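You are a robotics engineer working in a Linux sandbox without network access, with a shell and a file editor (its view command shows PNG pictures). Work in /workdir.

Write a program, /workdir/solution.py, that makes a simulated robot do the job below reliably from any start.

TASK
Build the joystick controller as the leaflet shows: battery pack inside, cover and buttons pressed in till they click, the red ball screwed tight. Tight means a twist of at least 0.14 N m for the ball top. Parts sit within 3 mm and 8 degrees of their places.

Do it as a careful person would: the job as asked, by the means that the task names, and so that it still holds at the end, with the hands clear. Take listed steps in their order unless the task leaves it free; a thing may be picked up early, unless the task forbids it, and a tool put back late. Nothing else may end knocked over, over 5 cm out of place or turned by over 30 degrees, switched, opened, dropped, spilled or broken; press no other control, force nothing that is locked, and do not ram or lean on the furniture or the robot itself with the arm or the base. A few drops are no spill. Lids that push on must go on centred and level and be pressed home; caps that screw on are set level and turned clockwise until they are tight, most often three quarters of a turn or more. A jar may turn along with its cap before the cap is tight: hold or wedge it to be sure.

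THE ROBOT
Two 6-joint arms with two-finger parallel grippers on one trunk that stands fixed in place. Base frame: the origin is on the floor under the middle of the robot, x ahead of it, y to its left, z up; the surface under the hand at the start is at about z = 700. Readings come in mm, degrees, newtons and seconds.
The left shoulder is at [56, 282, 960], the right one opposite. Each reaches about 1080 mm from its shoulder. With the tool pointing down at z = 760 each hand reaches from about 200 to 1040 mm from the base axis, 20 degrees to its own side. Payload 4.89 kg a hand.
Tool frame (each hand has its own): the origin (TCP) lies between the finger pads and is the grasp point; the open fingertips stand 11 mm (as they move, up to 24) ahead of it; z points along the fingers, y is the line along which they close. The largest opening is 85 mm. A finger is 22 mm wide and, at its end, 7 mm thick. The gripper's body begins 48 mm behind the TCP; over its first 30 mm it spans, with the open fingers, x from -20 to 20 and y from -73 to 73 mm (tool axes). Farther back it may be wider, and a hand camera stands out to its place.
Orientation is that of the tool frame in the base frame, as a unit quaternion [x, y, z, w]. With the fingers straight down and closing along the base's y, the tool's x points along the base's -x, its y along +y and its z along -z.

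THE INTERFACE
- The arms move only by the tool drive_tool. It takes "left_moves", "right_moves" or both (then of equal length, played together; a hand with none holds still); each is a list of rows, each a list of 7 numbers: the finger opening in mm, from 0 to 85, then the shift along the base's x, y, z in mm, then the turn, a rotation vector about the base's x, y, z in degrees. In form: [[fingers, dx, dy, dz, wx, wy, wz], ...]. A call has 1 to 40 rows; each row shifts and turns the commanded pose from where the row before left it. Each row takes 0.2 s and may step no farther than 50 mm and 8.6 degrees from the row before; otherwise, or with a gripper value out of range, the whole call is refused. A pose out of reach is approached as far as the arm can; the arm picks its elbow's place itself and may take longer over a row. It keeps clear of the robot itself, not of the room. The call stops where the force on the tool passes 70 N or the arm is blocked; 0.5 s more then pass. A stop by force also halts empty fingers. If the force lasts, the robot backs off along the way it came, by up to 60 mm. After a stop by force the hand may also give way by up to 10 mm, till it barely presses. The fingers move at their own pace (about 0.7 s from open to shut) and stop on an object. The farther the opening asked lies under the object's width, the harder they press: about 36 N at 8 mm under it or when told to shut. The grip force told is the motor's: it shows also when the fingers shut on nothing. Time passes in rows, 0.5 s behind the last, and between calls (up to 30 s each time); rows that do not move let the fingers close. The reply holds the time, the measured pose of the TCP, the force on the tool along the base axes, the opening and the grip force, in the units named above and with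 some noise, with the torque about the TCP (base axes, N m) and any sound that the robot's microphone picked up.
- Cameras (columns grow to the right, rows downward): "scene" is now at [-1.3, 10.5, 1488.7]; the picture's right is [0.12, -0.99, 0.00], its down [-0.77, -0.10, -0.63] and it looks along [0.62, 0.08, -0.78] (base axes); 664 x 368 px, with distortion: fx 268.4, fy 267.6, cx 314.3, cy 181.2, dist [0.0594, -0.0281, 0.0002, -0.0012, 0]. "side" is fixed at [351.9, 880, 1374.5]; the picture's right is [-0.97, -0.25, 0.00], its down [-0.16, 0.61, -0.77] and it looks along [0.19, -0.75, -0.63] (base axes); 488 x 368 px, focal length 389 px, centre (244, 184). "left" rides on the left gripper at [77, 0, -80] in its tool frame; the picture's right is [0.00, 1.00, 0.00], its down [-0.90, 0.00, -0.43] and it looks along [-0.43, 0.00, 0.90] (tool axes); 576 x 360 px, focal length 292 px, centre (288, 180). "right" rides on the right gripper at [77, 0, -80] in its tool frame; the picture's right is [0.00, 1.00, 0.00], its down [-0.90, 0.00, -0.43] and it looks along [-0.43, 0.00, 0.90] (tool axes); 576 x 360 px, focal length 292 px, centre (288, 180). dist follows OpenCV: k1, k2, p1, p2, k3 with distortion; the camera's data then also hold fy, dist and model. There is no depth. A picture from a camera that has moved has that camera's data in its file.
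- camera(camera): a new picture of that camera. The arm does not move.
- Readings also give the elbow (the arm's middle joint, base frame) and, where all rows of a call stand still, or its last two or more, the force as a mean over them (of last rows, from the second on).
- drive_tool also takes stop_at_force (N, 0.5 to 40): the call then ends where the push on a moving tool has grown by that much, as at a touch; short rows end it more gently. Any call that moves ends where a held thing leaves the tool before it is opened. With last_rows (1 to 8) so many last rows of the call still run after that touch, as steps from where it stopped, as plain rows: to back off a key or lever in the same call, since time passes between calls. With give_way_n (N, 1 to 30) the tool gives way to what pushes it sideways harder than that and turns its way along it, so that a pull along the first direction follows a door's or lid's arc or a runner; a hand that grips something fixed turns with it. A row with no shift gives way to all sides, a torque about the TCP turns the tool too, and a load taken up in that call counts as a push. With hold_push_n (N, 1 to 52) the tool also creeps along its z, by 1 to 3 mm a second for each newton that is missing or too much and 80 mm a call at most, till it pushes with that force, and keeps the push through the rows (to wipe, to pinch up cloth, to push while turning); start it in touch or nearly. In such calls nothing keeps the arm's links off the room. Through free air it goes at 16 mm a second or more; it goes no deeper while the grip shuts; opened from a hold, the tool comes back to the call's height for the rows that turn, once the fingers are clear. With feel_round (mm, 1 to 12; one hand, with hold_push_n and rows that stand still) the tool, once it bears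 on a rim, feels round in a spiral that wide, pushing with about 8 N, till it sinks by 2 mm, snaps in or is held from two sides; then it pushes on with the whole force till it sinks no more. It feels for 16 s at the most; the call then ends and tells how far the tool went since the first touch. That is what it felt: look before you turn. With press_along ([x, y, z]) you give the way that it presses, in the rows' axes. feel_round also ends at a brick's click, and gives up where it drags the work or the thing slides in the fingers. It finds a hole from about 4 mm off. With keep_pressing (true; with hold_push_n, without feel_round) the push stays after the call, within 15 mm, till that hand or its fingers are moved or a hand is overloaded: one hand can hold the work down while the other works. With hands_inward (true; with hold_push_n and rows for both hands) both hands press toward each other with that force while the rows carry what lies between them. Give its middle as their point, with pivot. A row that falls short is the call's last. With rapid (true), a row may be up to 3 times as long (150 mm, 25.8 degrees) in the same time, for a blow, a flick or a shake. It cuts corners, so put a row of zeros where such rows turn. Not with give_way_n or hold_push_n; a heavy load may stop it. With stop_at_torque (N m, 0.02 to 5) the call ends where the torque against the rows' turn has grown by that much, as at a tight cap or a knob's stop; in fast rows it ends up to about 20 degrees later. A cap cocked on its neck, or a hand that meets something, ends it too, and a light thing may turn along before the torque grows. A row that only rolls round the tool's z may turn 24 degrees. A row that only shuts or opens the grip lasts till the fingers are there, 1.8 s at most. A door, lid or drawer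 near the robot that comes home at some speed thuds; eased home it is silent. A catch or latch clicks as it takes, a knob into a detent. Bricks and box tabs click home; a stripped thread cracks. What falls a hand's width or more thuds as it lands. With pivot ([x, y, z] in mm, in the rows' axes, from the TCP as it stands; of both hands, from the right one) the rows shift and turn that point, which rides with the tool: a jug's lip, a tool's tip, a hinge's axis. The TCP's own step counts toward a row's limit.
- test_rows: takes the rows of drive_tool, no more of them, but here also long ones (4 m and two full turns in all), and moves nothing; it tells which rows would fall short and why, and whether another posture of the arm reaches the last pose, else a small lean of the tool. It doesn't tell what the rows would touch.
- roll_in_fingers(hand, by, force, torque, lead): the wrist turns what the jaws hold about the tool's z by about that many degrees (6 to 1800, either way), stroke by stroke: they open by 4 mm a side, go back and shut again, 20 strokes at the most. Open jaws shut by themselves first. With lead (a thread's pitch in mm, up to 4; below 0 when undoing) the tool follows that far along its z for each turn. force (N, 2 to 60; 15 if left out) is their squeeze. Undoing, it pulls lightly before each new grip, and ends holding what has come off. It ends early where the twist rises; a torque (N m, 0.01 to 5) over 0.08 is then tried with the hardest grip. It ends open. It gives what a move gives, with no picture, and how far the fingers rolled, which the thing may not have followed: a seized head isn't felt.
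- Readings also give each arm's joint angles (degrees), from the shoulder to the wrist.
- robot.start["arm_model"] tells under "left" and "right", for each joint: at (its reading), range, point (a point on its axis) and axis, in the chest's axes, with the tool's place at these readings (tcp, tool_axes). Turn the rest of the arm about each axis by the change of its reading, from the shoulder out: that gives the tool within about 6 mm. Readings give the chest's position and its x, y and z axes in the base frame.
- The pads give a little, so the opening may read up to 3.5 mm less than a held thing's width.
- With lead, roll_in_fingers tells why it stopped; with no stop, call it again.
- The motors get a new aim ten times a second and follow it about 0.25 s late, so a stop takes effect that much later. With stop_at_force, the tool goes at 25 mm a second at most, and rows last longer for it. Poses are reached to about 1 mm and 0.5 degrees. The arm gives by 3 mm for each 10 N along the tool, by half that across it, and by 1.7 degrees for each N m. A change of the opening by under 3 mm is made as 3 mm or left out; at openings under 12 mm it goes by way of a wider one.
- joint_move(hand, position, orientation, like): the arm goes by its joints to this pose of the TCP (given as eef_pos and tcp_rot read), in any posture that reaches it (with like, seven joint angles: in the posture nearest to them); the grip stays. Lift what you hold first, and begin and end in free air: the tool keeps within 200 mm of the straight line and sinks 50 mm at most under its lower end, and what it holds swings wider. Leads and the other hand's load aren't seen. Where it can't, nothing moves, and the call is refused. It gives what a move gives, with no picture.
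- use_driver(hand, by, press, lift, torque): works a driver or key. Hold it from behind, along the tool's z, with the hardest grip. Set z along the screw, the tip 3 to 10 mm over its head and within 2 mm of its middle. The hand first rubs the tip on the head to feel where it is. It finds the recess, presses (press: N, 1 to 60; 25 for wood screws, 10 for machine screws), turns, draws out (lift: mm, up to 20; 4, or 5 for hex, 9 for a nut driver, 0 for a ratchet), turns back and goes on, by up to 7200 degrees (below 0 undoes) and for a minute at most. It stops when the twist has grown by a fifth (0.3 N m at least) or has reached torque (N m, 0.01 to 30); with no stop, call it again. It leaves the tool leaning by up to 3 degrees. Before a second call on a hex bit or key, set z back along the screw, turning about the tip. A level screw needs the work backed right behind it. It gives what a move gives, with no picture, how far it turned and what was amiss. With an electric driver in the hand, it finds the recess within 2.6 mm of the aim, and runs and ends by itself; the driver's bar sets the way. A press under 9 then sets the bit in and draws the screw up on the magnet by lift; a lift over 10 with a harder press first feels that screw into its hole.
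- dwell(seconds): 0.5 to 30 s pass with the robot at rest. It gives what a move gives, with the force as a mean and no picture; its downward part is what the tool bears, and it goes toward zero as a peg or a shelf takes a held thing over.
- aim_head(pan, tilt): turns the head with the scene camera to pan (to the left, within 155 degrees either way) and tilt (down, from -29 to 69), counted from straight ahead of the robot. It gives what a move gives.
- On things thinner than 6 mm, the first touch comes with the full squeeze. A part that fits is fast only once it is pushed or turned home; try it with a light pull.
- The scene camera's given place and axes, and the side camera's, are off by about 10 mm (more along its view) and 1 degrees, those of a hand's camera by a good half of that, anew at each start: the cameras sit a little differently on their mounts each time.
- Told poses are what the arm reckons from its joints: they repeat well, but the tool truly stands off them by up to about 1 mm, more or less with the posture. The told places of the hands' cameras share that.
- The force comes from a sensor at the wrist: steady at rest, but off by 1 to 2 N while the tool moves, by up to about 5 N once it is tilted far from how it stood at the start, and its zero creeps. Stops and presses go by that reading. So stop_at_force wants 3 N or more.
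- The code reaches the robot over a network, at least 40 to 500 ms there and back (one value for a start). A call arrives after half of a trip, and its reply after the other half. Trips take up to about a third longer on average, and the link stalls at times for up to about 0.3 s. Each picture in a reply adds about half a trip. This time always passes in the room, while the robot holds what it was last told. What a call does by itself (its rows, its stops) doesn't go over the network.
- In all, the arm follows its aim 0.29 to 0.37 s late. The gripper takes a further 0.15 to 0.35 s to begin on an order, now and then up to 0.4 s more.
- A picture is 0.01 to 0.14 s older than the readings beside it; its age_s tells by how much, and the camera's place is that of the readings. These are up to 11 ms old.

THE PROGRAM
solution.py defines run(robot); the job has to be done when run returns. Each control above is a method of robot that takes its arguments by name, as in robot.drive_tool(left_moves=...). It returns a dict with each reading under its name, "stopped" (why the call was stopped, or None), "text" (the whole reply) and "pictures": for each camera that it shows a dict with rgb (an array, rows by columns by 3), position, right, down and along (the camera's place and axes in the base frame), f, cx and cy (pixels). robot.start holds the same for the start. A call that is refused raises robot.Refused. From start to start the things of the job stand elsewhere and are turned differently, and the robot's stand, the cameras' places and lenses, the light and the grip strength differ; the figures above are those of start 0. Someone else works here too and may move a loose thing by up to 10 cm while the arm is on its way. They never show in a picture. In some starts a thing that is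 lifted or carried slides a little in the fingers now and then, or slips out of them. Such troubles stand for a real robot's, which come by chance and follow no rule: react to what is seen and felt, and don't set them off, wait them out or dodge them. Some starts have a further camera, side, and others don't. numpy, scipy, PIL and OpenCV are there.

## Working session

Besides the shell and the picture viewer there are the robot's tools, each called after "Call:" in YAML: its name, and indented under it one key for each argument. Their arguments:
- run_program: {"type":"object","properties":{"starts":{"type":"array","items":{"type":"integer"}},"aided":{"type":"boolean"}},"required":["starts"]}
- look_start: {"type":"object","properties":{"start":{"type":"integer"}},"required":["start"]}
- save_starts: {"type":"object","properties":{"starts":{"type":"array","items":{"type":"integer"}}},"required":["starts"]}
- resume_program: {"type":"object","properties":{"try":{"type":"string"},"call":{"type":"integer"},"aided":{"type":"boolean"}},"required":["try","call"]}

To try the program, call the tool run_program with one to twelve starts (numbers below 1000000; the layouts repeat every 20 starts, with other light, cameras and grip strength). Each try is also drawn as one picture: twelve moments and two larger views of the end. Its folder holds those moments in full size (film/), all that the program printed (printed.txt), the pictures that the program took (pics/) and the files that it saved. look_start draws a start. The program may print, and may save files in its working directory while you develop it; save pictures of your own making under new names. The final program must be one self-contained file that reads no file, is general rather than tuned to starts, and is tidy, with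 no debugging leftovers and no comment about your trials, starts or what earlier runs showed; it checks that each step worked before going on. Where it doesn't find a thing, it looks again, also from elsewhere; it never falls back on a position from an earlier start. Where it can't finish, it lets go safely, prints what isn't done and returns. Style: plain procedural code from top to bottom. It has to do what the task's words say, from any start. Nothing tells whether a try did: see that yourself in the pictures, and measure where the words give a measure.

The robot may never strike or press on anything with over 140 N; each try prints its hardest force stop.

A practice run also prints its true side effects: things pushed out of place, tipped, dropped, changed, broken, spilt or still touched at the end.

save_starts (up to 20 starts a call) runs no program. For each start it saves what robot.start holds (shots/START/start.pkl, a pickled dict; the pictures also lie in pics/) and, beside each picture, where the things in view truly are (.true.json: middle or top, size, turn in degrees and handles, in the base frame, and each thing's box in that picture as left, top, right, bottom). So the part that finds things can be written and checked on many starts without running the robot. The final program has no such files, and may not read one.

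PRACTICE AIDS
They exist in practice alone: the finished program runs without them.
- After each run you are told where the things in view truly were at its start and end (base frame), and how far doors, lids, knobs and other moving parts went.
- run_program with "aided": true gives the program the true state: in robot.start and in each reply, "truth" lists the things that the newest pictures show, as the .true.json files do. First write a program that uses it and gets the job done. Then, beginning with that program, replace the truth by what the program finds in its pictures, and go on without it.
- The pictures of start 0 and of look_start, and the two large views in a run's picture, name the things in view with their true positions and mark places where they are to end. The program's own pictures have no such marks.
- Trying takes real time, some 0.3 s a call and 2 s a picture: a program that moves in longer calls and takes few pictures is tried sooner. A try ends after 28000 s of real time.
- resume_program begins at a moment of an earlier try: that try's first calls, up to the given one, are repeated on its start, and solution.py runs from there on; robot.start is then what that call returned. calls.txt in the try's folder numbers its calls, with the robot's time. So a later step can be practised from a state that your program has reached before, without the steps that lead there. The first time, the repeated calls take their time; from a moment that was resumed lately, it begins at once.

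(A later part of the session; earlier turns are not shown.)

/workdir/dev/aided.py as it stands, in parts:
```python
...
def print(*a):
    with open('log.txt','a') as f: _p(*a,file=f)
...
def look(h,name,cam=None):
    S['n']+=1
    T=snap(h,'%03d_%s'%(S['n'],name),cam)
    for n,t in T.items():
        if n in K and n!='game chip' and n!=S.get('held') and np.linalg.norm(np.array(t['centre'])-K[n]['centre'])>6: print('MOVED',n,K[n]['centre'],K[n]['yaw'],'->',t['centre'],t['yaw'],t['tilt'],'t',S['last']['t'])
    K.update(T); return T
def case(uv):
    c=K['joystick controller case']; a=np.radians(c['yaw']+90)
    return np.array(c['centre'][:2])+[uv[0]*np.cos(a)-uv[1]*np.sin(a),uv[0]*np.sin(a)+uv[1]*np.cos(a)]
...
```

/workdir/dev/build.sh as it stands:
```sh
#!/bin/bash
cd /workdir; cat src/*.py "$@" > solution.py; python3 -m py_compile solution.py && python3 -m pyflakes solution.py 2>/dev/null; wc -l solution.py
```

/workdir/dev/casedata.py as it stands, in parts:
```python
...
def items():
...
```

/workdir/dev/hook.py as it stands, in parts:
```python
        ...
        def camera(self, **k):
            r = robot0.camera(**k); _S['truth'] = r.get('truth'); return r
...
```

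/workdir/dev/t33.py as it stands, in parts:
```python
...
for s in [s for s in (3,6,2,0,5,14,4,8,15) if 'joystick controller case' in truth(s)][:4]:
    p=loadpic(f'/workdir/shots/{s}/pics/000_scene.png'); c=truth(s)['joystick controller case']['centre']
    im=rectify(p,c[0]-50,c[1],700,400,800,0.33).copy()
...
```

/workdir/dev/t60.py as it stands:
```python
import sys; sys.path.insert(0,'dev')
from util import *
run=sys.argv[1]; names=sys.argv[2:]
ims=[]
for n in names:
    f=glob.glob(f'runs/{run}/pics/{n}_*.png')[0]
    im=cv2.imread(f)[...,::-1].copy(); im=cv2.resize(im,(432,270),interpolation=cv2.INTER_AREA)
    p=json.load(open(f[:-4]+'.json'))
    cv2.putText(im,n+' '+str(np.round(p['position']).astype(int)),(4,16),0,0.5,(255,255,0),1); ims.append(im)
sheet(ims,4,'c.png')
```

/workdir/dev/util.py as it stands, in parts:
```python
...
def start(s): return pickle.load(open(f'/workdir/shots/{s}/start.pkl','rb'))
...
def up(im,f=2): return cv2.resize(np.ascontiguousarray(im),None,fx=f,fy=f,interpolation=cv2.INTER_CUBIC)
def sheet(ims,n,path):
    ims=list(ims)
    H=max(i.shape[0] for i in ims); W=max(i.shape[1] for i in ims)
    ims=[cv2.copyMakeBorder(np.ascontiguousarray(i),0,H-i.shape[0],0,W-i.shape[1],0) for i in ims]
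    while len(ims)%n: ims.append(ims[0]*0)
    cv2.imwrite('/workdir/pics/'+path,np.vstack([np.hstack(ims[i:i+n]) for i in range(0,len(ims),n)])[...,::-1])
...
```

View /workdir/pics/c.png

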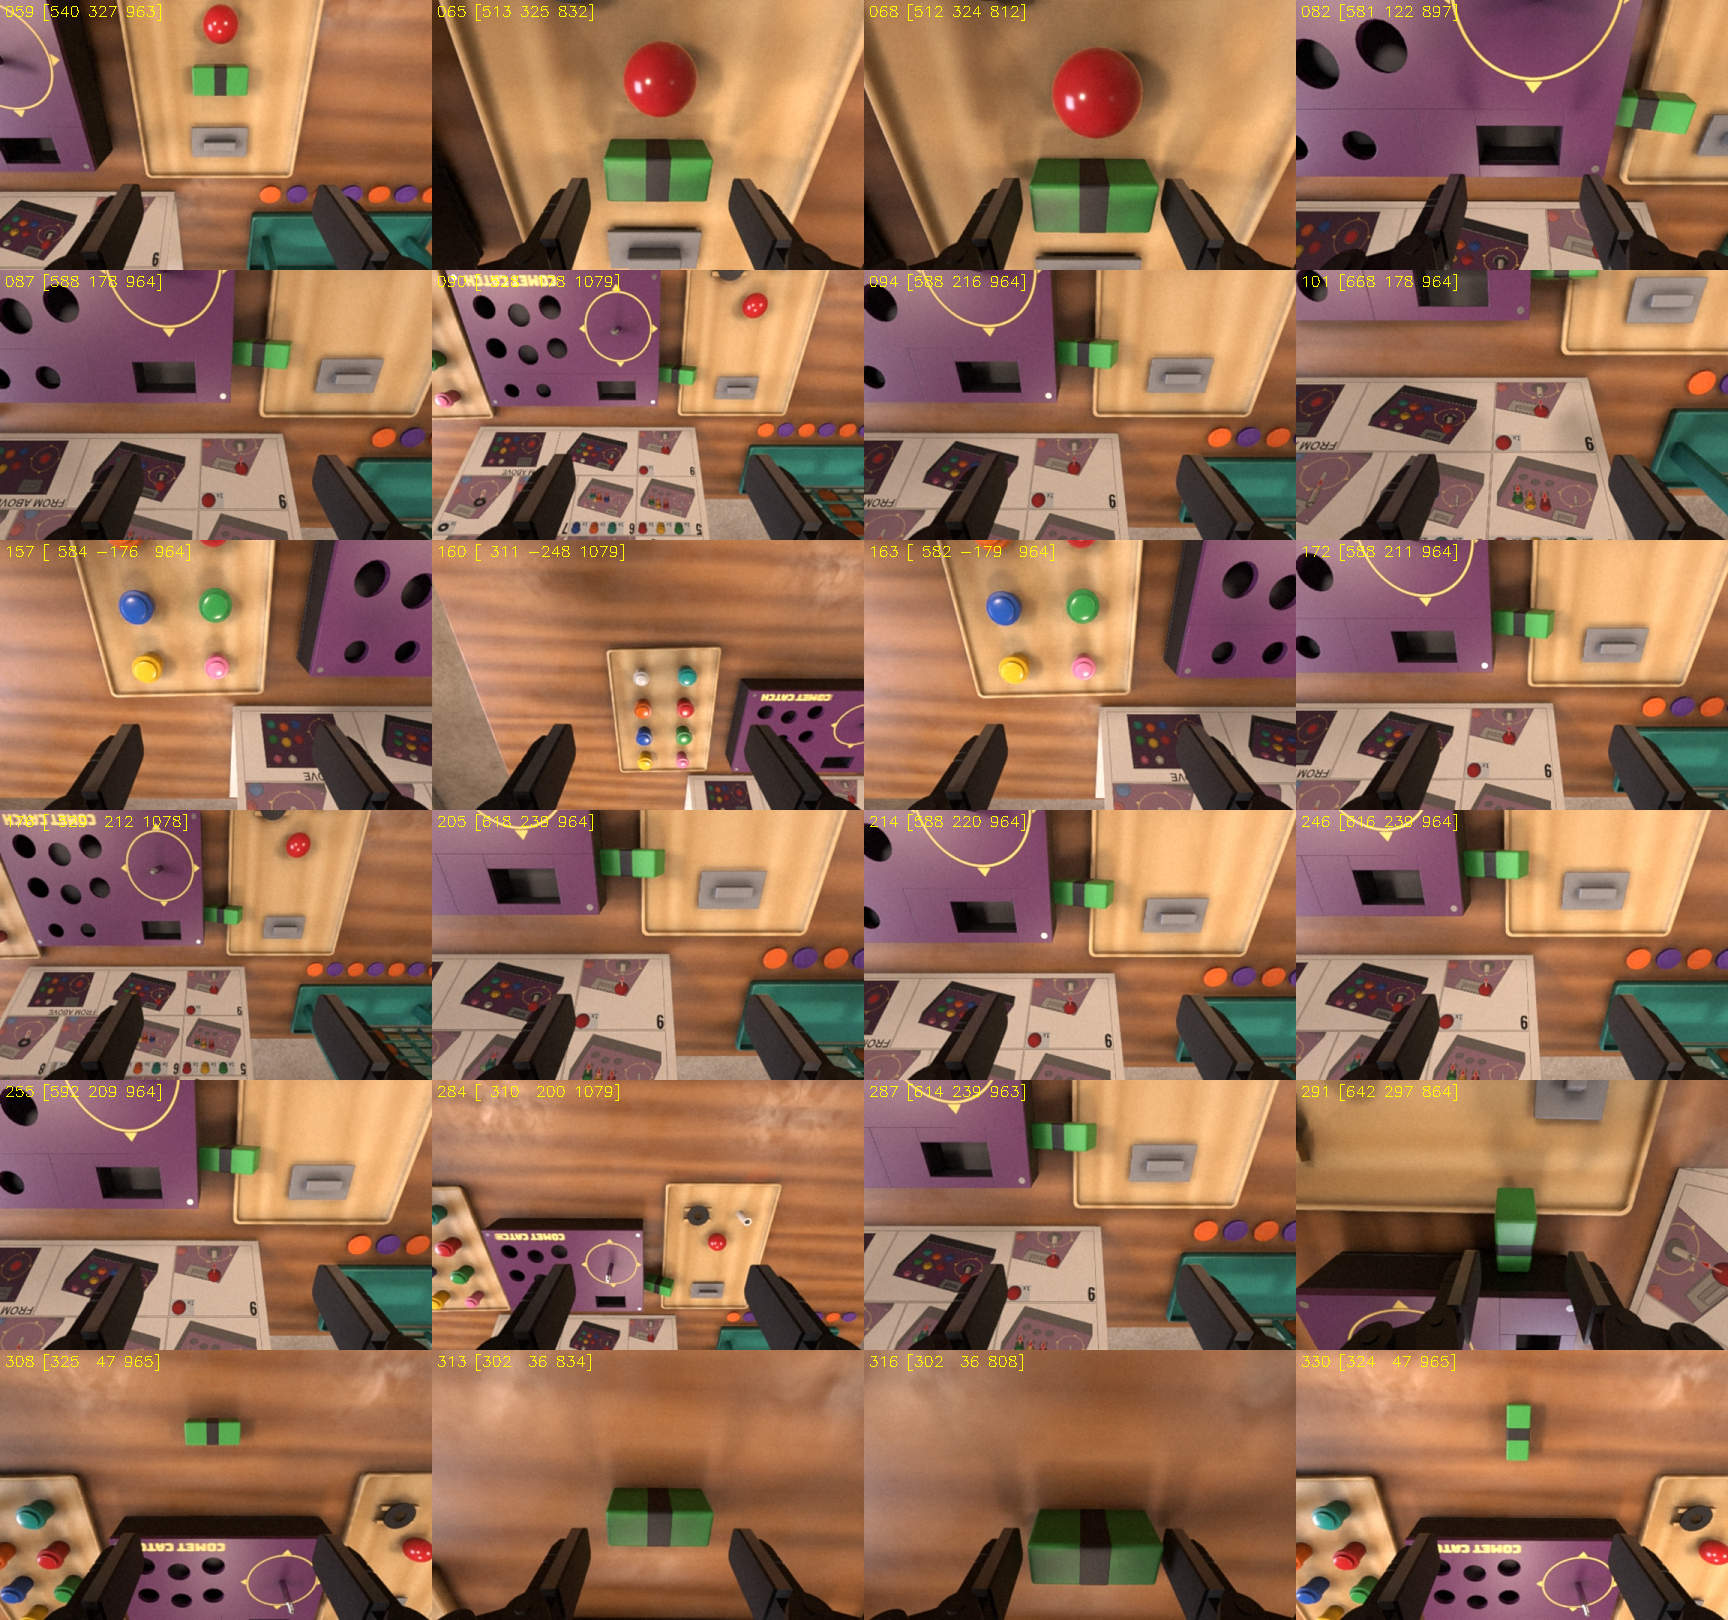

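```bash
cd /workdir; python3 dev/t60.py 044_start76 330 335 338 352 358 361 369 385; sed -n 290,330p runs/044_start76/calls.txt | tr '\n' ';'; echo; for s in 72 73 74 75 77 78 79; do echo -n "$s: "; ls runs/044_start$s/pics | grep png | grep -v 000_ | sed 's/_left.png/L/;s/_right.png/R/;s/_scene.png/S/' | tr '\n' ' '; echo; done
```

```text
290 385.2 s camera;291 389.4 s drive_tool;292 390.8 s drive_tool;293 392.8 s drive_tool;294 393.9 s dwell;295 394.0 s camera;296 397.2 s drive_tool;297 398.3 s dwell;298 398.4 s camera;299 400.3 s drive_tool;300 401.7 s drive_tool;301 403.3 s drive_tool;302 406.6 s drive_tool;303 408.2 s drive_tool;304 412.3 s drive_tool;305 414.1 s drive_tool;306 415.4 s drive_tool;307 417.0 s drive_tool;308 417.9 s drive_tool;309 422.9 s drive_tool;310 424.0 s dwell;311 424.1 s camera;312 427.8 s drive_tool;313 429.4 s drive_tool;314 431.3 s drive_tool;315 432.4 s dwell;316 432.5 s camera;317 435.0 s drive_tool;318 436.0 s dwell;319 436.1 s camera;320 438.2 s drive_tool;321 439.6 s drive_tool;322 441.2 s drive_tool;323 442.5 s drive_tool;324 445.9 s drive_tool;325 447.3 s drive_tool;326 448.4 s dwell;327 448.5 s camera;328 450.2 s drive_tool;329 451.4 s drive_tool;330 452.6 s drive_tool;
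72: 006S 009R 013R 017R 021R 024R 028R 033L 036L 040L 044L 047L 051L 055L 058L 064L 068L 075L 096L 102L 107L 111L 117L 120L 127L 144R 147R 153R 156R 163R 181R 187R 190R 197R 217R 222R 225R 232R 253R 258R 261R 268R 285R 290R 294R 300R 315R 320R 323R 330R 348R 353R 356R 363R 382R 387R 390R 397R 416L 421L 424L 431L 440L 444L 449L 452L 460L 469L 473L 478L 481L 489L 512L 
73: 006S 010R 013R 017R 021R 024R 028R 034L 037L 041L 045L 048L 052L 056L 060L 066L 070L 078L 099L 105L 108L 115L 139R 142R 148R 151R 158R 180R 185R 191R 194R 199R 203R 209R 226R 231R 234R 241R 256R 262R 265R 271R 290R 295R 298R 305R 324R 329R 332R 339R 358R 363R 366R 373R 389R 394R 397R 403R 419L 422L 428L 431L 438L 447L 451L 456L 459L 466L 475L 479L 484L 487L 495L 517L 
74: 006S 010R 013R 017R 021R 024R 028R 033L 037L 041L 044L 048L 052L 056L 060L 066L 070L 081L 087L 091L 098L 115L 122L 125L 132L 154R 158R 163R 167R 174R 195R 200R 204R 210R 230R 235R 239R 245R 265R 270R 275R 278R 284R 287R 293R 313R 318R 321R 328R 346R 351R 354R 361R 377R 383R 386R 392R 410R 415R 418R 425R 442L 447L 451L 458L 469L 473L 478L 481L 488L 499L 503L 508L 511L 519L 542L 
75: 006S 009R 013R 017R 020R 024R 027R 032L 036L 039L 043L 046L 050L 054L 057L 063L 067L 074L 095L 101L 105L 112L 130R 133R 139R 145R 148R 154R 157R 164R 184R 190R 193R 200R 216R 222R 225R 232R 252R 258R 261R 267R 282R 288R 291R 297R 311R 317R 320R 326R 345R 351R 354R 360R 375R 380R 384R 390R 407L 412L 415L 423L 430L 434L 439L 443L 450L 461L 466L 471L 474L 481L 503L 
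77: 006S 010R 013R 017R 021R 024R 028R 033L 037L 041L 044L 048L 052L 056L 060L 066L 072L 075L 081L 085L 093L 112L 118L 121L 128L 146R 149R 155R 158R 165R 182R 188R 191R 198R 218R 223R 226R 233R 249R 255R 258R 265R 281R 286R 289R 296R 315R 320R 324R 330R 345R 350R 353R 360R 379R 384R 387R 394R 409L 415L 418L 425L 437L 441L 446L 449L 457L 468L 472L 477L 481L 488L 513L 
78: 006S 009R 013R 017R 020R 024R 028R 033L 036L 040L 044L 047L 051L 055L 059L 065L 069L 076L 094L 100L 104L 111L 130R 133R 139R 142R 149R 168R 173R 177R 183R 202R 208R 211R 218R 233R 239R 242R 248R 262R 268R 271R 277R 295R 301R 304R 310R 325R 331R 334R 340R 356R 361R 364R 371R 387L 390L 395L 398L 406L 414L 418L 423L 427L 434L 441L 445L 451L 454L 461L 486L 
79: 006S 009R 013R 017R 021R 024R 028R 033L 036L 040L 044L 047L 051L 055L 059L 065L 069L 076L 093L 099L 102L 110L 128R 131R 137R 140R 147R 163R 169R 172R 179R 198R 203R 207R 213R 230R 235R 238R 245R 266R 271R 274R 281R 299R 304R 307R 314R 329R 334R 337R 344R 359R 364R 367R 373R 391L 395L 400L 403L 410L 423L 427L 432L 436L 443L 452L 457L 462L 465L 472L 498L 
```

View /workdir/pics/c.png

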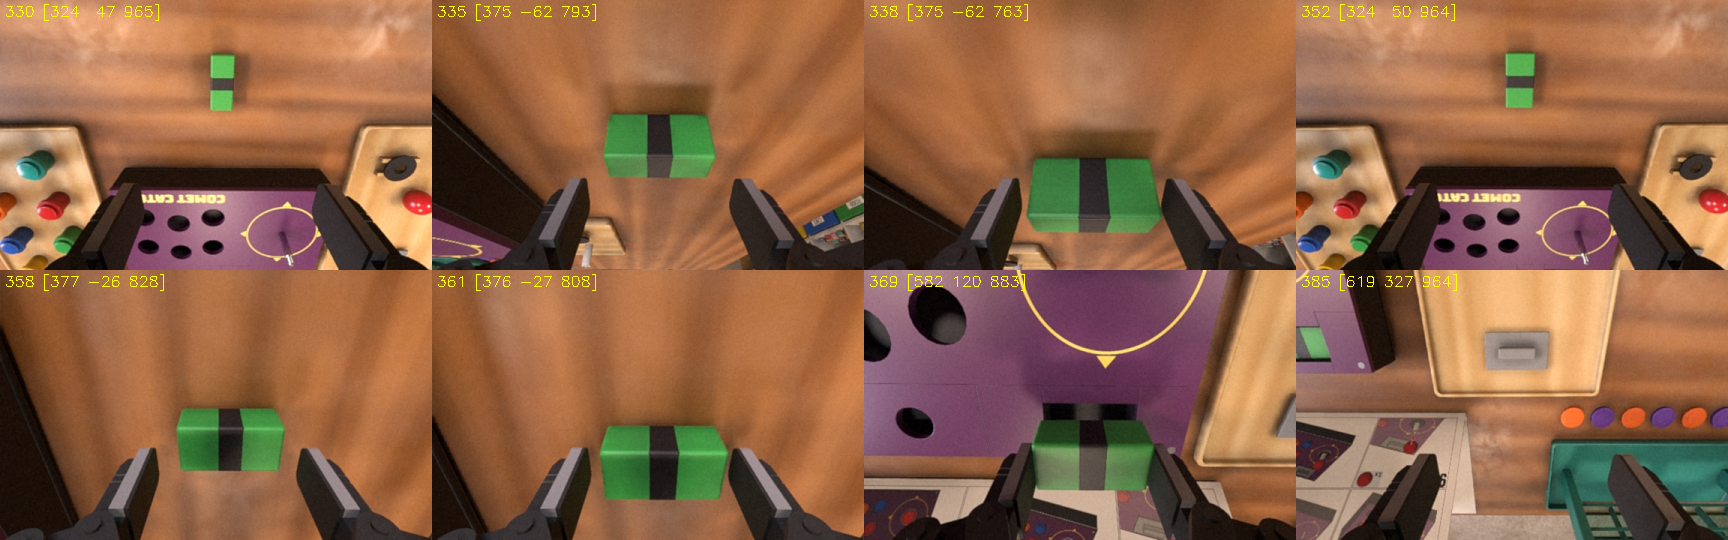

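```bash
cd /workdir && cat > dev/t61.py <<'EOF'
import sys; sys.path.insert(0,'dev')
from util import *
ims=[]
for a in sys.argv[1:]:
    run,names=a.split(':')
    for n in names.split(','):
        f=glob.glob(f'runs/{run}/pics/{n}_*.png')[0]
        im=cv2.imread(f)[...,::-1].copy(); im=cv2.resize(im,(320,200),interpolation=cv2.INTER_AREA)
        cv2.putText(im,run[-2:]+' '+n,(4,16),0,0.55,(255,255,0),2); ims.append(im)
sheet(ims,6,'c.png')
EOF
python3 dev/t61.py 044_start72:096,102,107,111,117,120 044_start73:180,185,191,194,199,203 044_start74:066,070,081,087,091,098 044_start74:265,270,275,278,284,287 044_start75:133,139,145,148,154,157 044_start77:060,066,072,075,081,085
cat > dev/exp_tilt.py <<'EOF'
def run(robot):
    r = robot.camera(camera='left')
    print([t for t in r.get('truth') or [] if 'battery pack' in t['name']])
EOF
cp dev/exp_tilt.py solution.py
```

```text
(no output)
```

View /workdir/pics/c.png

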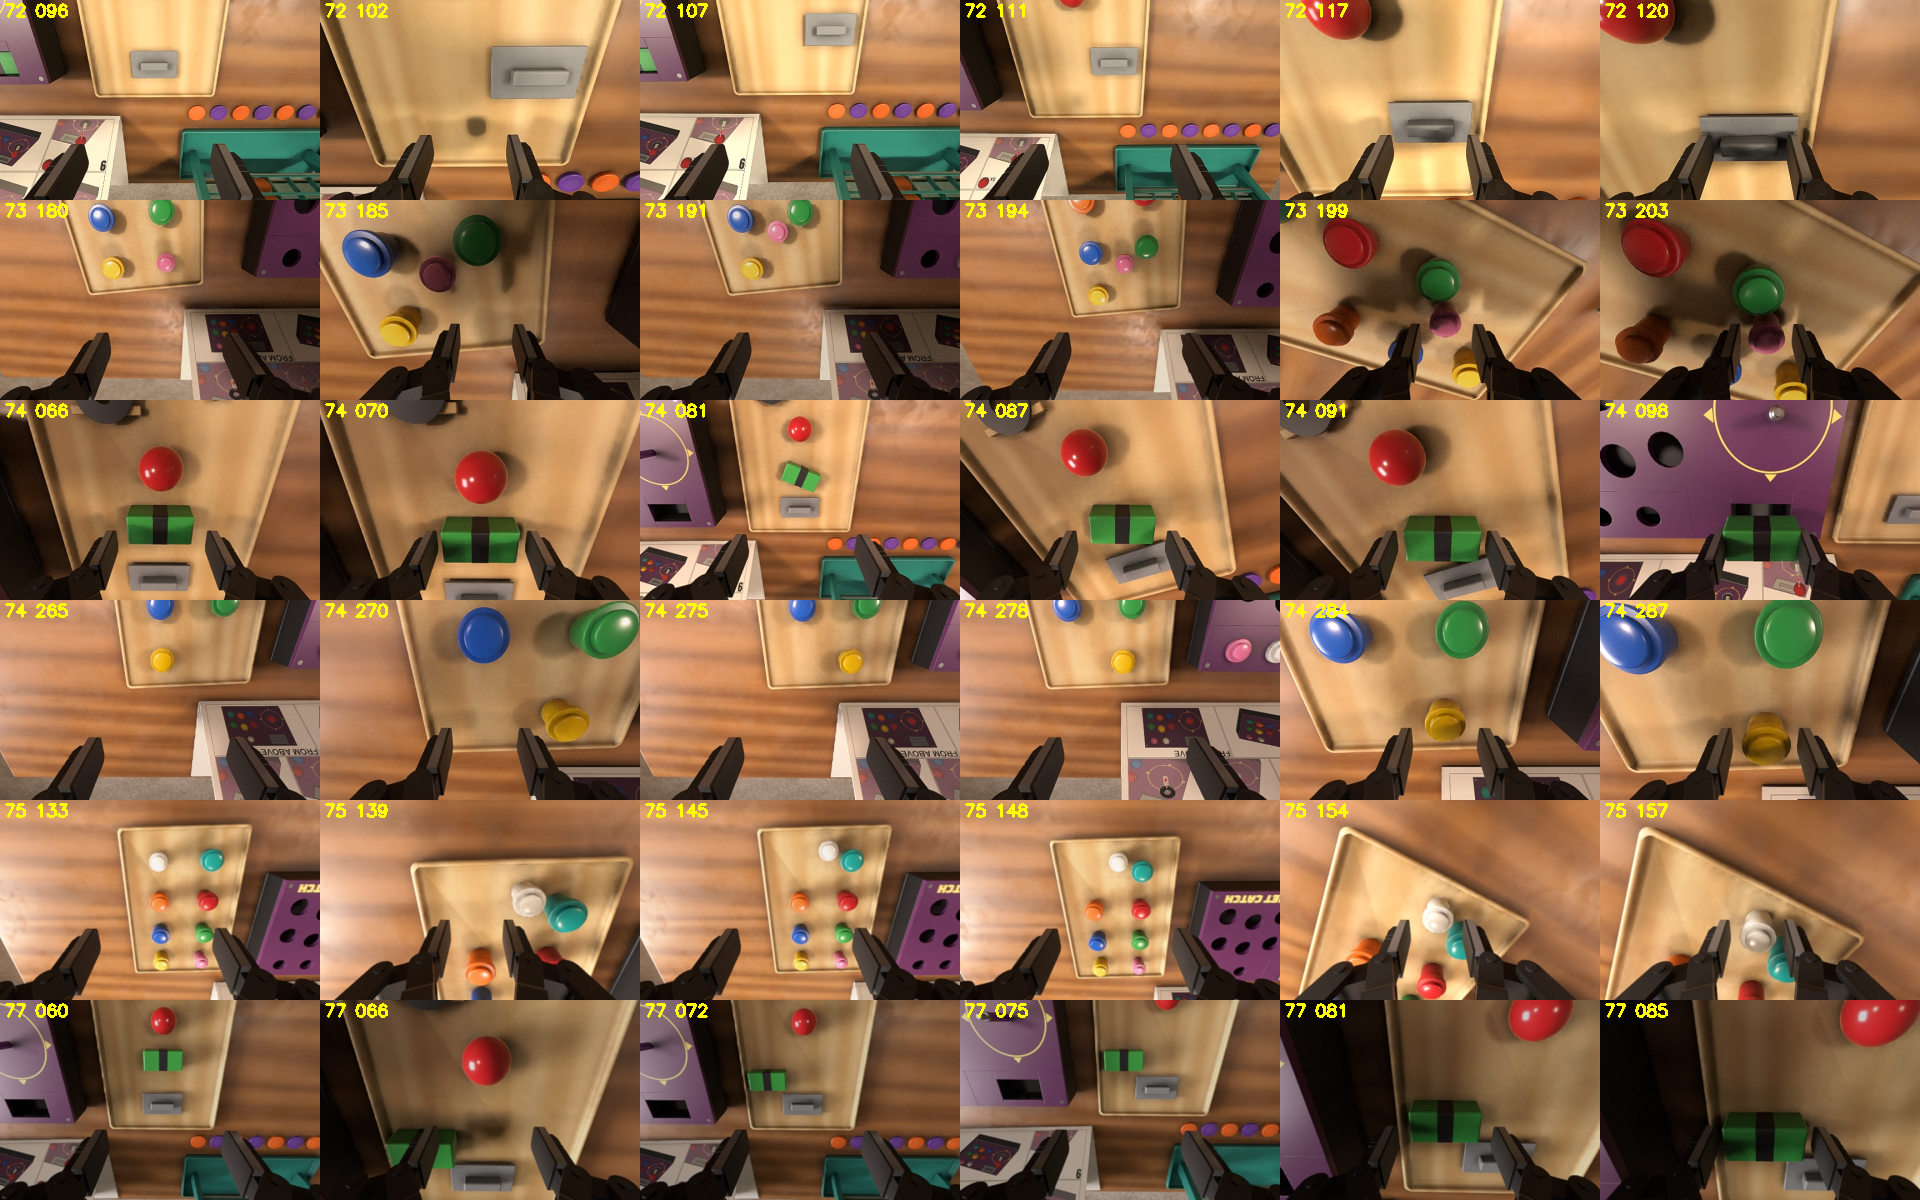

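Call:
resume_program:
  try: "044_start76"
  call: 326
  aided: true

```text
start 76: the program ran to its end; ended at 449 s after 1 calls; force stops 0; side effects: joy pack is still touched; picture: runs/045_start76/film.png
truly, at the start (base frame, mm): battery pack middle [590.0, 325.0, 717.0], turned -90.0 degrees; lever sleeve middle [485.0, 365.0, 721.0], turned -90.0 degrees; dust washer middle [485.0, 285.0, 714.0], turned -90.0 degrees; red arcade button middle [549.0, -186.0, 721.0], turned -178.0 degrees; yellow arcade button middle [687.0, -263.0, 721.0], turned -178.0 degrees; green arcade button middle [617.0, -184.0, 721.0], turned -178.0 degrees; blue arcade button middle [619.0, -264.0, 721.0], turned -178.0 degrees; orange arcade button middle [551.0, -266.0, 721.0], turned -178.0 degrees; teal arcade button middle [481.0, -188.0, 721.0], turned -178.0 degrees; small white arcade button middle [483.0, -268.0, 721.0], turned -178.0 degrees; small pink arcade button middle [685.0, -183.0, 721.0], turned -178.0 degrees; battery cover middle [670.0, 325.0, 714.0], turned -90.0 degrees; ball top middle [537.0, 325.0, 721.0], turned -180.0 degrees; button tray middle [584.0, -225.0, 706.0], turned -88.0 degrees; joystick controller leaflet middle [850.0, 50.0, 833.0], turned -90.0 degrees; joystick controller case middle [590.0, 50.0, 748.0], turned -90.0 degrees
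truly, at the end (base frame, mm): battery pack middle [659.0, 120.0, 782.0], turned -90.0 degrees; lever sleeve middle [487.0, 364.0, 721.0], turned -89.0 degrees; dust washer middle [488.0, 284.0, 714.0], turned -89.0 degrees; red arcade button middle [549.0, -186.0, 721.0], turned -178.0 degrees; yellow arcade button middle [687.0, -263.0, 721.0], turned -178.0 degrees; green arcade button middle [617.0, -184.0, 721.0], turned -178.0 degrees; blue arcade button middle [619.0, -264.0, 721.0], turned -178.0 degrees; orange arcade button middle [551.0, -266.0, 721.0], turned -178.0 degrees; teal arcade button middle [481.0, -188.0, 721.0], turned -178.0 degrees; small white arcade button middle [483.0, -268.0, 721.0], turned -178.0 degrees; small pink arcade button middle [685.0, -183.0, 721.0], turned -178.0 degrees; battery cover middle [672.0, 326.0, 714.0], turned -89.0 degrees; ball top middle [539.0, 325.0, 721.0], turned -179.0 degrees; joystick controller case middle [590.0, 50.0, 748.0], turned -90.0 degrees; joystick controller leaflet middle [850.0, 50.0, 833.0], turned -90.0 degrees; lever parts tray middle [578.0, 325.0, 708.0], turned -89.0 degrees
[{'name': 'battery pack', 'centre': [659.0, 120.0, 782.0], 'size': [58.0, 30.0, 24.0], 'yaw': -90.0, 'tilt': 179, 'foot_top_z': [769.0, 794.0]}]
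```

```bash
cd /workdir && dev/build.sh && cmp solution.py final_039.py && echo restored; cat > dev/t62.py <<'EOF'
import sys; sys.path.insert(0,'dev')
from util import *
ims=[]
for n in '068 361 316 338 065 358 291 369'.split():
    f=glob.glob(f'runs/044_start76/pics/{n}_*.png')[0]
    im=cv2.imread(f)[...,::-1].copy()
    g=(im[...,1].astype(int)-im[...,0]>25)&(im[...,1].astype(int)-im[...,2]>25); g[:,:150]=0; g[:,430:]=0
    ys,xs=np.nonzero(g); cy,cx=int(np.median(ys)),int((xs.min()+xs.max())/2)
    cy=min(max(cy,75),285)
    c=up(im[cy-75:cy+75,cx-105:cx+105],3); c=(255*(c/255.)**0.75).astype(np.uint8)
    cv2.putText(c,n,(4,22),0,0.8,(255,255,0),2); ims.append(c)
sheet(ims,2,'c.png')
EOF
python3 dev/t62.py
```

```text
1505 solution.py
restored
```

View /workdir/pics/c.png

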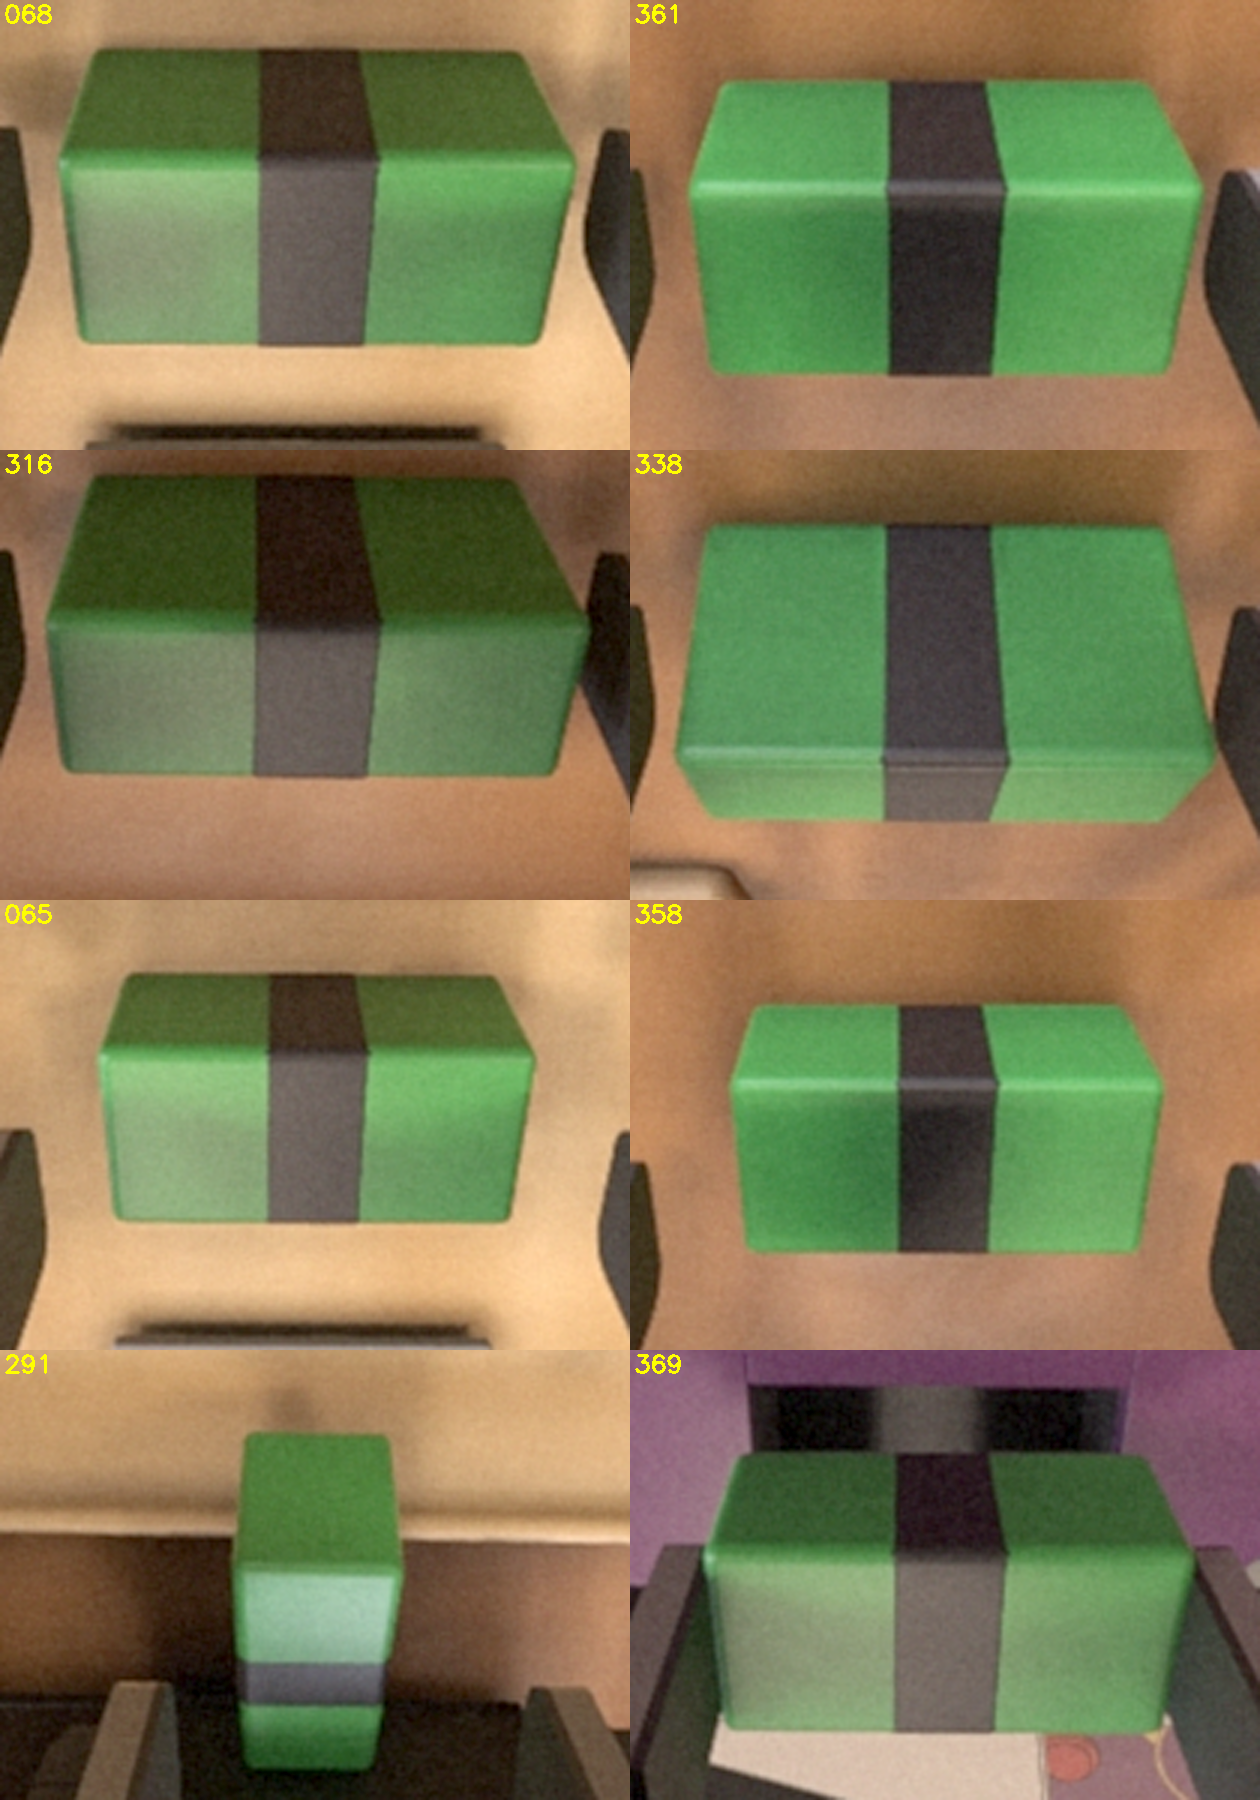

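```bash
cd /workdir && cat > dev/t63.py <<'EOF'
import sys; sys.path.insert(0,'dev')
from util import *
# a normal pick is: high look(s), two low pictures, then one over the case. Flag the picks that break off.
for run in sorted(glob.glob('runs/039_*')+glob.glob('runs/044_*')):
    seq=[]
    for f in sorted(glob.glob(run+'/pics/*_left.json')+glob.glob(run+'/pics/*_right.json')):
        n=os.path.basename(f)[:3]
        if n=='000': continue
        seq.append((n,np.array(json.load(open(f))['position'])))
    seq=seq[12:]
    kind=''.join('l' if p[2]<850 else 'H' if p[2]>945 else 'o' for n,p in seq)
    odd=[]
    import re
    for m in re.finditer(r'(?<!l)lH',kind): odd.append('moved?@'+seq[m.start()][0])
    for m in re.finditer(r'llH',kind): odd.append('LOST?@'+seq[m.start()+1][0])
    for m in re.finditer(r'lloo',kind): odd.append('oo@'+seq[m.start()+2][0])
    print(run[-2:],kind,*odd)
EOF
python3 dev/t63.py
```

```text
60 HHlloHlloHHlloHlloHlloHlloHlloHlloHlloHlloHolooHllooHlloH oo@451
61 HHlloHlloHHlloHlloHlloHlloHlloHlloHlHHlloHlloHHHHllooHllooHlloH moved?@345 oo@443 oo@470
62 HHlloHlHHlloHHlloHlloHlloHlloHlloHlloHlloHlloHolooHllooHlloH moved?@103 oo@460
63 HHlloHlloHHlloHlloHlloHlloHlloHlloHlloHlloHolooHllooHlloH oo@457
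64 HHlHHlloHlloHHlloHlloHlloHlloHlloHlloHlloHlloHolooHllooHlloH moved?@066 oo@465
65 HHlloHlloHHlloHlloHlloHlloHlloHlloHlloHlloHolooHllooHlloH oo@449
66 HHlHHlloHlloHHlloHlloHlloHlloHlloHlloHlloHlloHHllooHllooHlloH moved?@066 oo@436 oo@463
67 HHlloHlloHHlloHlloHlloHlloHlloHlloHlloHlloHHolooHllooHlloH oo@455
68 HHlloHlloHHlloHlloHlloHlloHlloHlloHlloHlloHHolooHllooHlloH oo@456
69 HHlloHlloHHlloHlloHlloHlloHlloHlloHlloHlloHolooHllooHlloH oo@453
70 HHlHHlloHlloHHlloHlloHlloHlloHlloHlloHlloHlloHHolooHllooHlloH moved?@066 oo@456
71 HHlloHlloHHlloHlloHlloHlloHlloHlloHlloHlloHHolooHllooHlHHlloH moved?@465 oo@444
72 HHlloHlHHlloHHlloHlloHlloHlloHlloHlloHlloHlloHolooHllooHlloH moved?@102 oo@460
73 HHlloHlloHHlloHlHHlloHlloHlloHlloHlloHlloHlloHHolooHllooHlloH moved?@185 oo@466
74 HHllHlloHlloHHlloHlloHlloHlHHlloHlloHlloHlloHlloHolooHllooHlloH moved?@270 LOST?@070 oo@488
75 HHlloHlloHHlHHlloHlloHlloHlloHlloHlloHlloHlloHolooHllooHlloH moved?@139 oo@450
76 HHlloHHHHHHHHHHHHHHHHHHHHHHHHHHHHHHHHHHHHHHHHHHHHHHHHHHHHHHHHoHllHllHlloHlloHHlloHlHlloHlloHlloHlloHlloHlloHlloHolooHllooHlloH moved?@459 LOST?@316 LOST?@338 oo@739
77 HHlHHlloHlloHHlloHlloHlloHlloHlloHlloHlloHlloHolooHllooHlloH moved?@066 oo@457
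78 HHlloHlloHHlloHlloHlloHlloHlloHlloHlloHlloHHolooHllooHlloH oo@434
79 HHlloHlloHHlloHlloHlloHlloHlloHlloHlloHlloHHolooHllooHlloH oo@443
```

```bash
cd /workdir && python3 - <<'EOF'
import glob, os
want={'039_start61':'345','039_start62':'103','039_start64':'066','039_start66':'066','039_start70':'066','039_start71':'465','044_start76':'459'}
args=[]
for r,n in want.items():
    ns=[os.path.basename(f)[:3] for f in sorted(glob.glob(f'runs/{r}/pics/*.png'))]
    i=ns.index(n); args.append(r+':'+','.join(ns[i-1:i+2]))
os.system('python3 dev/t61.py '+' '.join(args))
EOF
sed -n 53,68p runs/044_start74/calls.txt | tr '\n' ';'
cat > dev/exp_text.py <<'EOF'
def run(robot):
    print([l for l in robot.start['text'].splitlines() if l.startswith(('left_eef', 'left_width', 'left_grasp', 'left_wrist_f')) or not l.startswith(('t:', 'left', 'right', 'chest', 'head'))])
EOF
cp dev/exp_text.py solution.py
```

```text
53 83.2 s camera;54 86.1 s drive_tool;55 87.4 s dwell;56 87.6 s camera;57 90.1 s drive_tool;58 91.6 s drive_tool;59 92.9 s drive_tool;60 95.6 s drive_tool;61 97.1 s drive_tool;62 98.3 s drive_tool;63 99.7 s drive_tool;64 101.0 s dwell;65 101.3 s camera;66 103.2 s drive_tool;67 104.9 s drive_tool;68 107.0 s drive_tool;
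```

View /workdir/pics/c.png

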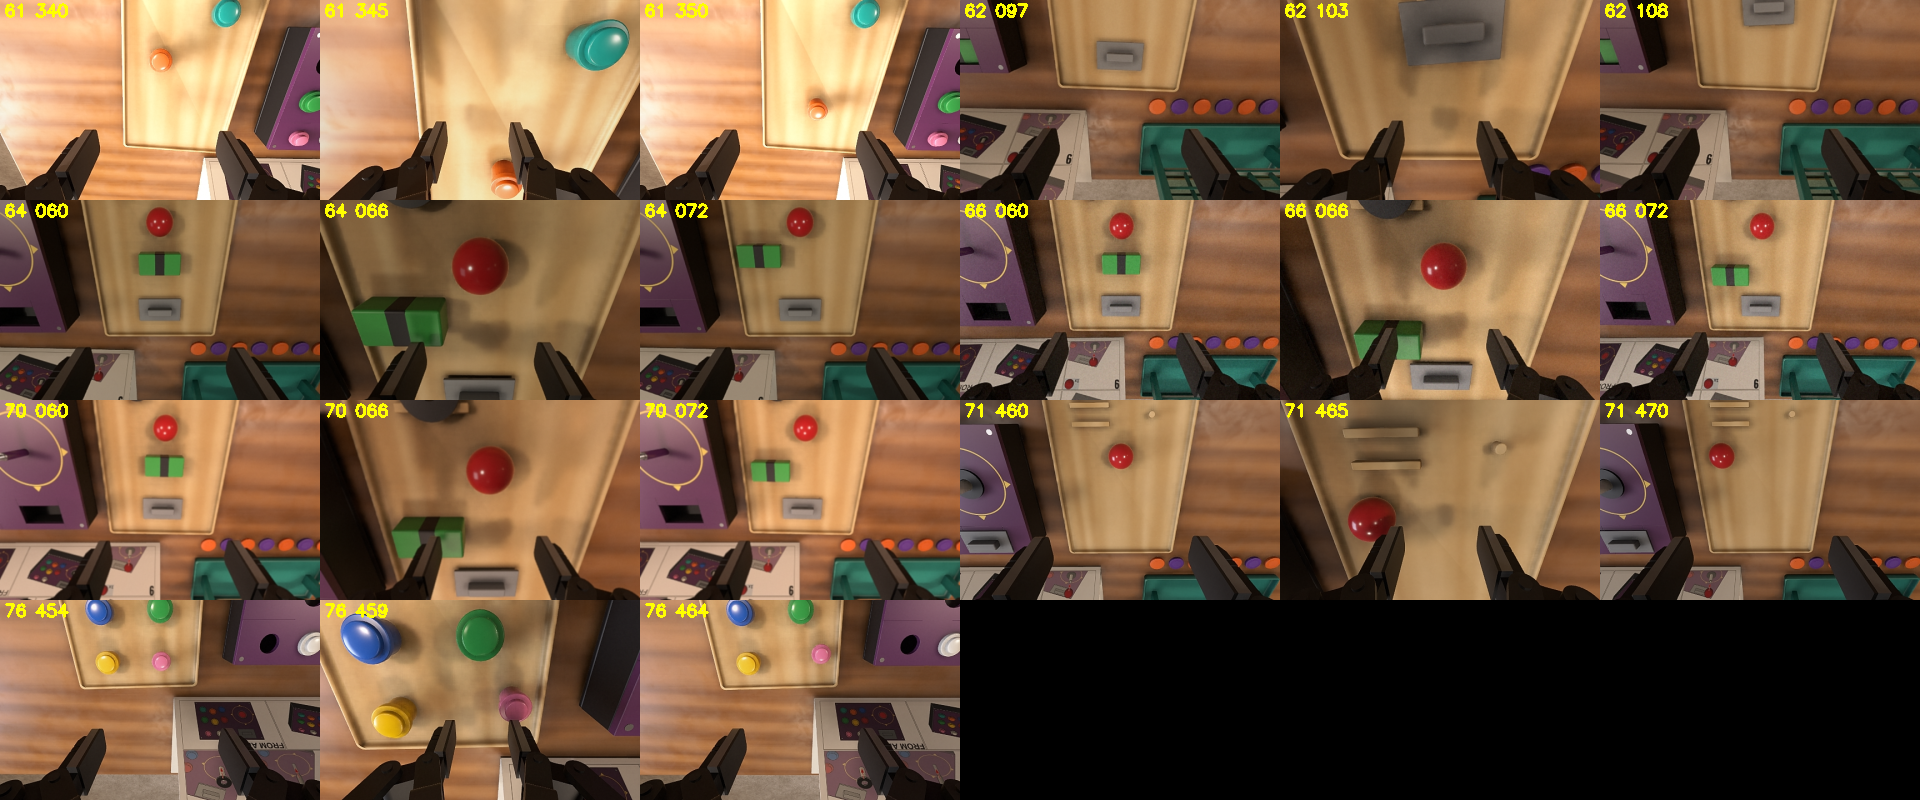

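Call:
resume_program:
  try: "044_start74"
  call: 60

```text
start 74: the program ran to its end; ended at 96 s after 0 calls; force stops 0; side effects: none; picture: runs/046_start74/film.png
truly, at the start (base frame, mm): battery pack middle [640.0, 325.0, 717.0], turned -90.0 degrees; lever sleeve middle [500.0, 472.0, 716.0], turned -147.0 degrees; dust washer middle [535.0, 285.0, 714.0], turned -90.0 degrees; red arcade button middle [589.0, -179.0, 721.0], turned -177.0 degrees; yellow arcade button middle [728.0, -253.0, 721.0], turned -177.0 degrees; green arcade button middle [657.0, -176.0, 721.0], turned -177.0 degrees; blue arcade button middle [660.0, -256.0, 721.0], turned -177.0 degrees; orange arcade button middle [593.0, -259.0, 721.0], turned -177.0 degrees; teal arcade button middle [521.0, -182.0, 721.0], turned -177.0 degrees; small white arcade button middle [525.0, -262.0, 721.0], turned -177.0 degrees; small pink arcade button middle [725.0, -173.0, 721.0], turned -177.0 degrees; battery cover middle [720.0, 325.0, 714.0], turned -90.0 degrees; ball top middle [587.0, 325.0, 721.0], turned -180.0 degrees; button tray middle [625.0, -218.0, 706.0], turned -87.0 degrees; lever parts tray middle [625.0, 325.0, 708.0], turned -90.0 degrees; game chip middle [911.0, 500.0, 837.0], turned 91.0 degrees
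truly, at the end (base frame, mm): battery pack middle [658.0, 327.0, 717.0], turned -113.0 degrees; lever sleeve middle [500.0, 472.0, 716.0], turned -147.0 degrees; dust washer middle [535.0, 285.0, 714.0], turned -90.0 degrees; red arcade button middle [589.0, -179.0, 721.0], turned -177.0 degrees; yellow arcade button middle [728.0, -253.0, 721.0], turned -177.0 degrees; green arcade button middle [657.0, -176.0, 721.0], turned -177.0 degrees; blue arcade button middle [660.0, -256.0, 721.0], turned -177.0 degrees; orange arcade button middle [593.0, -259.0, 721.0], turned -177.0 degrees; teal arcade button middle [521.0, -182.0, 721.0], turned -177.0 degrees; small white arcade button middle [525.0, -262.0, 721.0], turned -177.0 degrees; small pink arcade button middle [725.0, -173.0, 721.0], turned -177.0 degrees; battery cover middle [720.0, 325.0, 714.0], turned -90.0 degrees; ball top middle [587.0, 325.0, 721.0], turned -180.0 degrees; lever parts tray middle [625.0, 325.0, 708.0], turned -90.0 degrees; game chip middle [810.0, 400.0, 703.0], turned 90.0 degrees; game chip middle [810.0, 440.0, 703.0], turned 90.0 degrees
['left_eef_pos: [640.3, 326.2, 802.0]', 'left_wrist_force: [-0.1, 0.1, -0.5]', 'left_width: 64.4', 'left_grasp_force: 0.1']
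```

```bash
cd /workdir && dev/build.sh && cmp solution.py runs/044_start79/solution.py && cmp solution.py runs/039_start60/solution.py && echo "same file as in the 20 tries"; python3 dev/unused.py; grep -n "print(" solution.py; grep -niE "start [0-9]|trial|earlier run|debug|pickle|truth|\bopen\(" solution.py | grep -v in_the_open; grep -n '"""' solution.py | sed -n 8,32p | cut -c1-150
```

```text
1505 solution.py
same file as in the 20 tries
unused top: ['run']
1501:        print("The controller is built.")
1504:        print("Not done: %s. Still to fit: %s." % (trouble, missing))
233:    """Points of a level circle and the directions along it, anticlockwise."""
256:    """The two fingers with their links and the gripper's body, in the tool frame."""
267:    """Which points these solids, standing at frame, hide from the camera."""
284:    """Which points show in the picture, past the fingers and the covers: (frame, solids) pairs."""
294:    """Searches across each line for its edge, or for a bright ridge.
296:    Returns the pixels found, the directions searched and a weight for each find."""
319:    """Robust Gauss-Newton steps on misfit(x), in pixels, with x held near zero within doubt."""
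336:    """How bright and how purple the panel looks at these places of its own frame."""
345:    """From 0 to 1: how far a pixel is bluer than the warm wood around and still about as red."""
355:    """The case's pose from its purple panel, and how well the pattern fits (up to 1)."""
382:    """A mask of the pixels that these solids cover."""
395:    """Points whose convex hull is the solid."""
409:    """1 where a hand camera sees past its own fingers, else 0."""
416:    """The panel's edges and its dial, in its own frame; filled names the openings that are taken."""
425:    """Fits the case's place and turn to the pictures; with a mount, fits the camera's mount as well.
427:    Returns the case's pose, the mount and the share of the panel's lines that lie on their edges."""
458:    """The logarithm of the colour that a camera gives the table in front of the case, tinted as it is out of glare."""
471:    """The edges of a solid and its outline as seen from eye, all in the solid's frame."""
500:    """The points of a part's edges that show in the view, and the directions along them, in its frame."""
509:    """Fits a part's pose to its edges. Returns the pose and the share of its lines that lie on edges."""
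530:    """Hue, saturation and brightness of colours, balanced on the table's."""
538:    """From 0 to 1: how well these shades suit the part."""
560:    """The pose of a part that rests on the level floor with its middle over place."""
567:    """The turn about the vertical after which the part looks the same in this rest (0: any turn)."""
584:    """Whether the point lies over the bare table in front of the case and the trays."""
```

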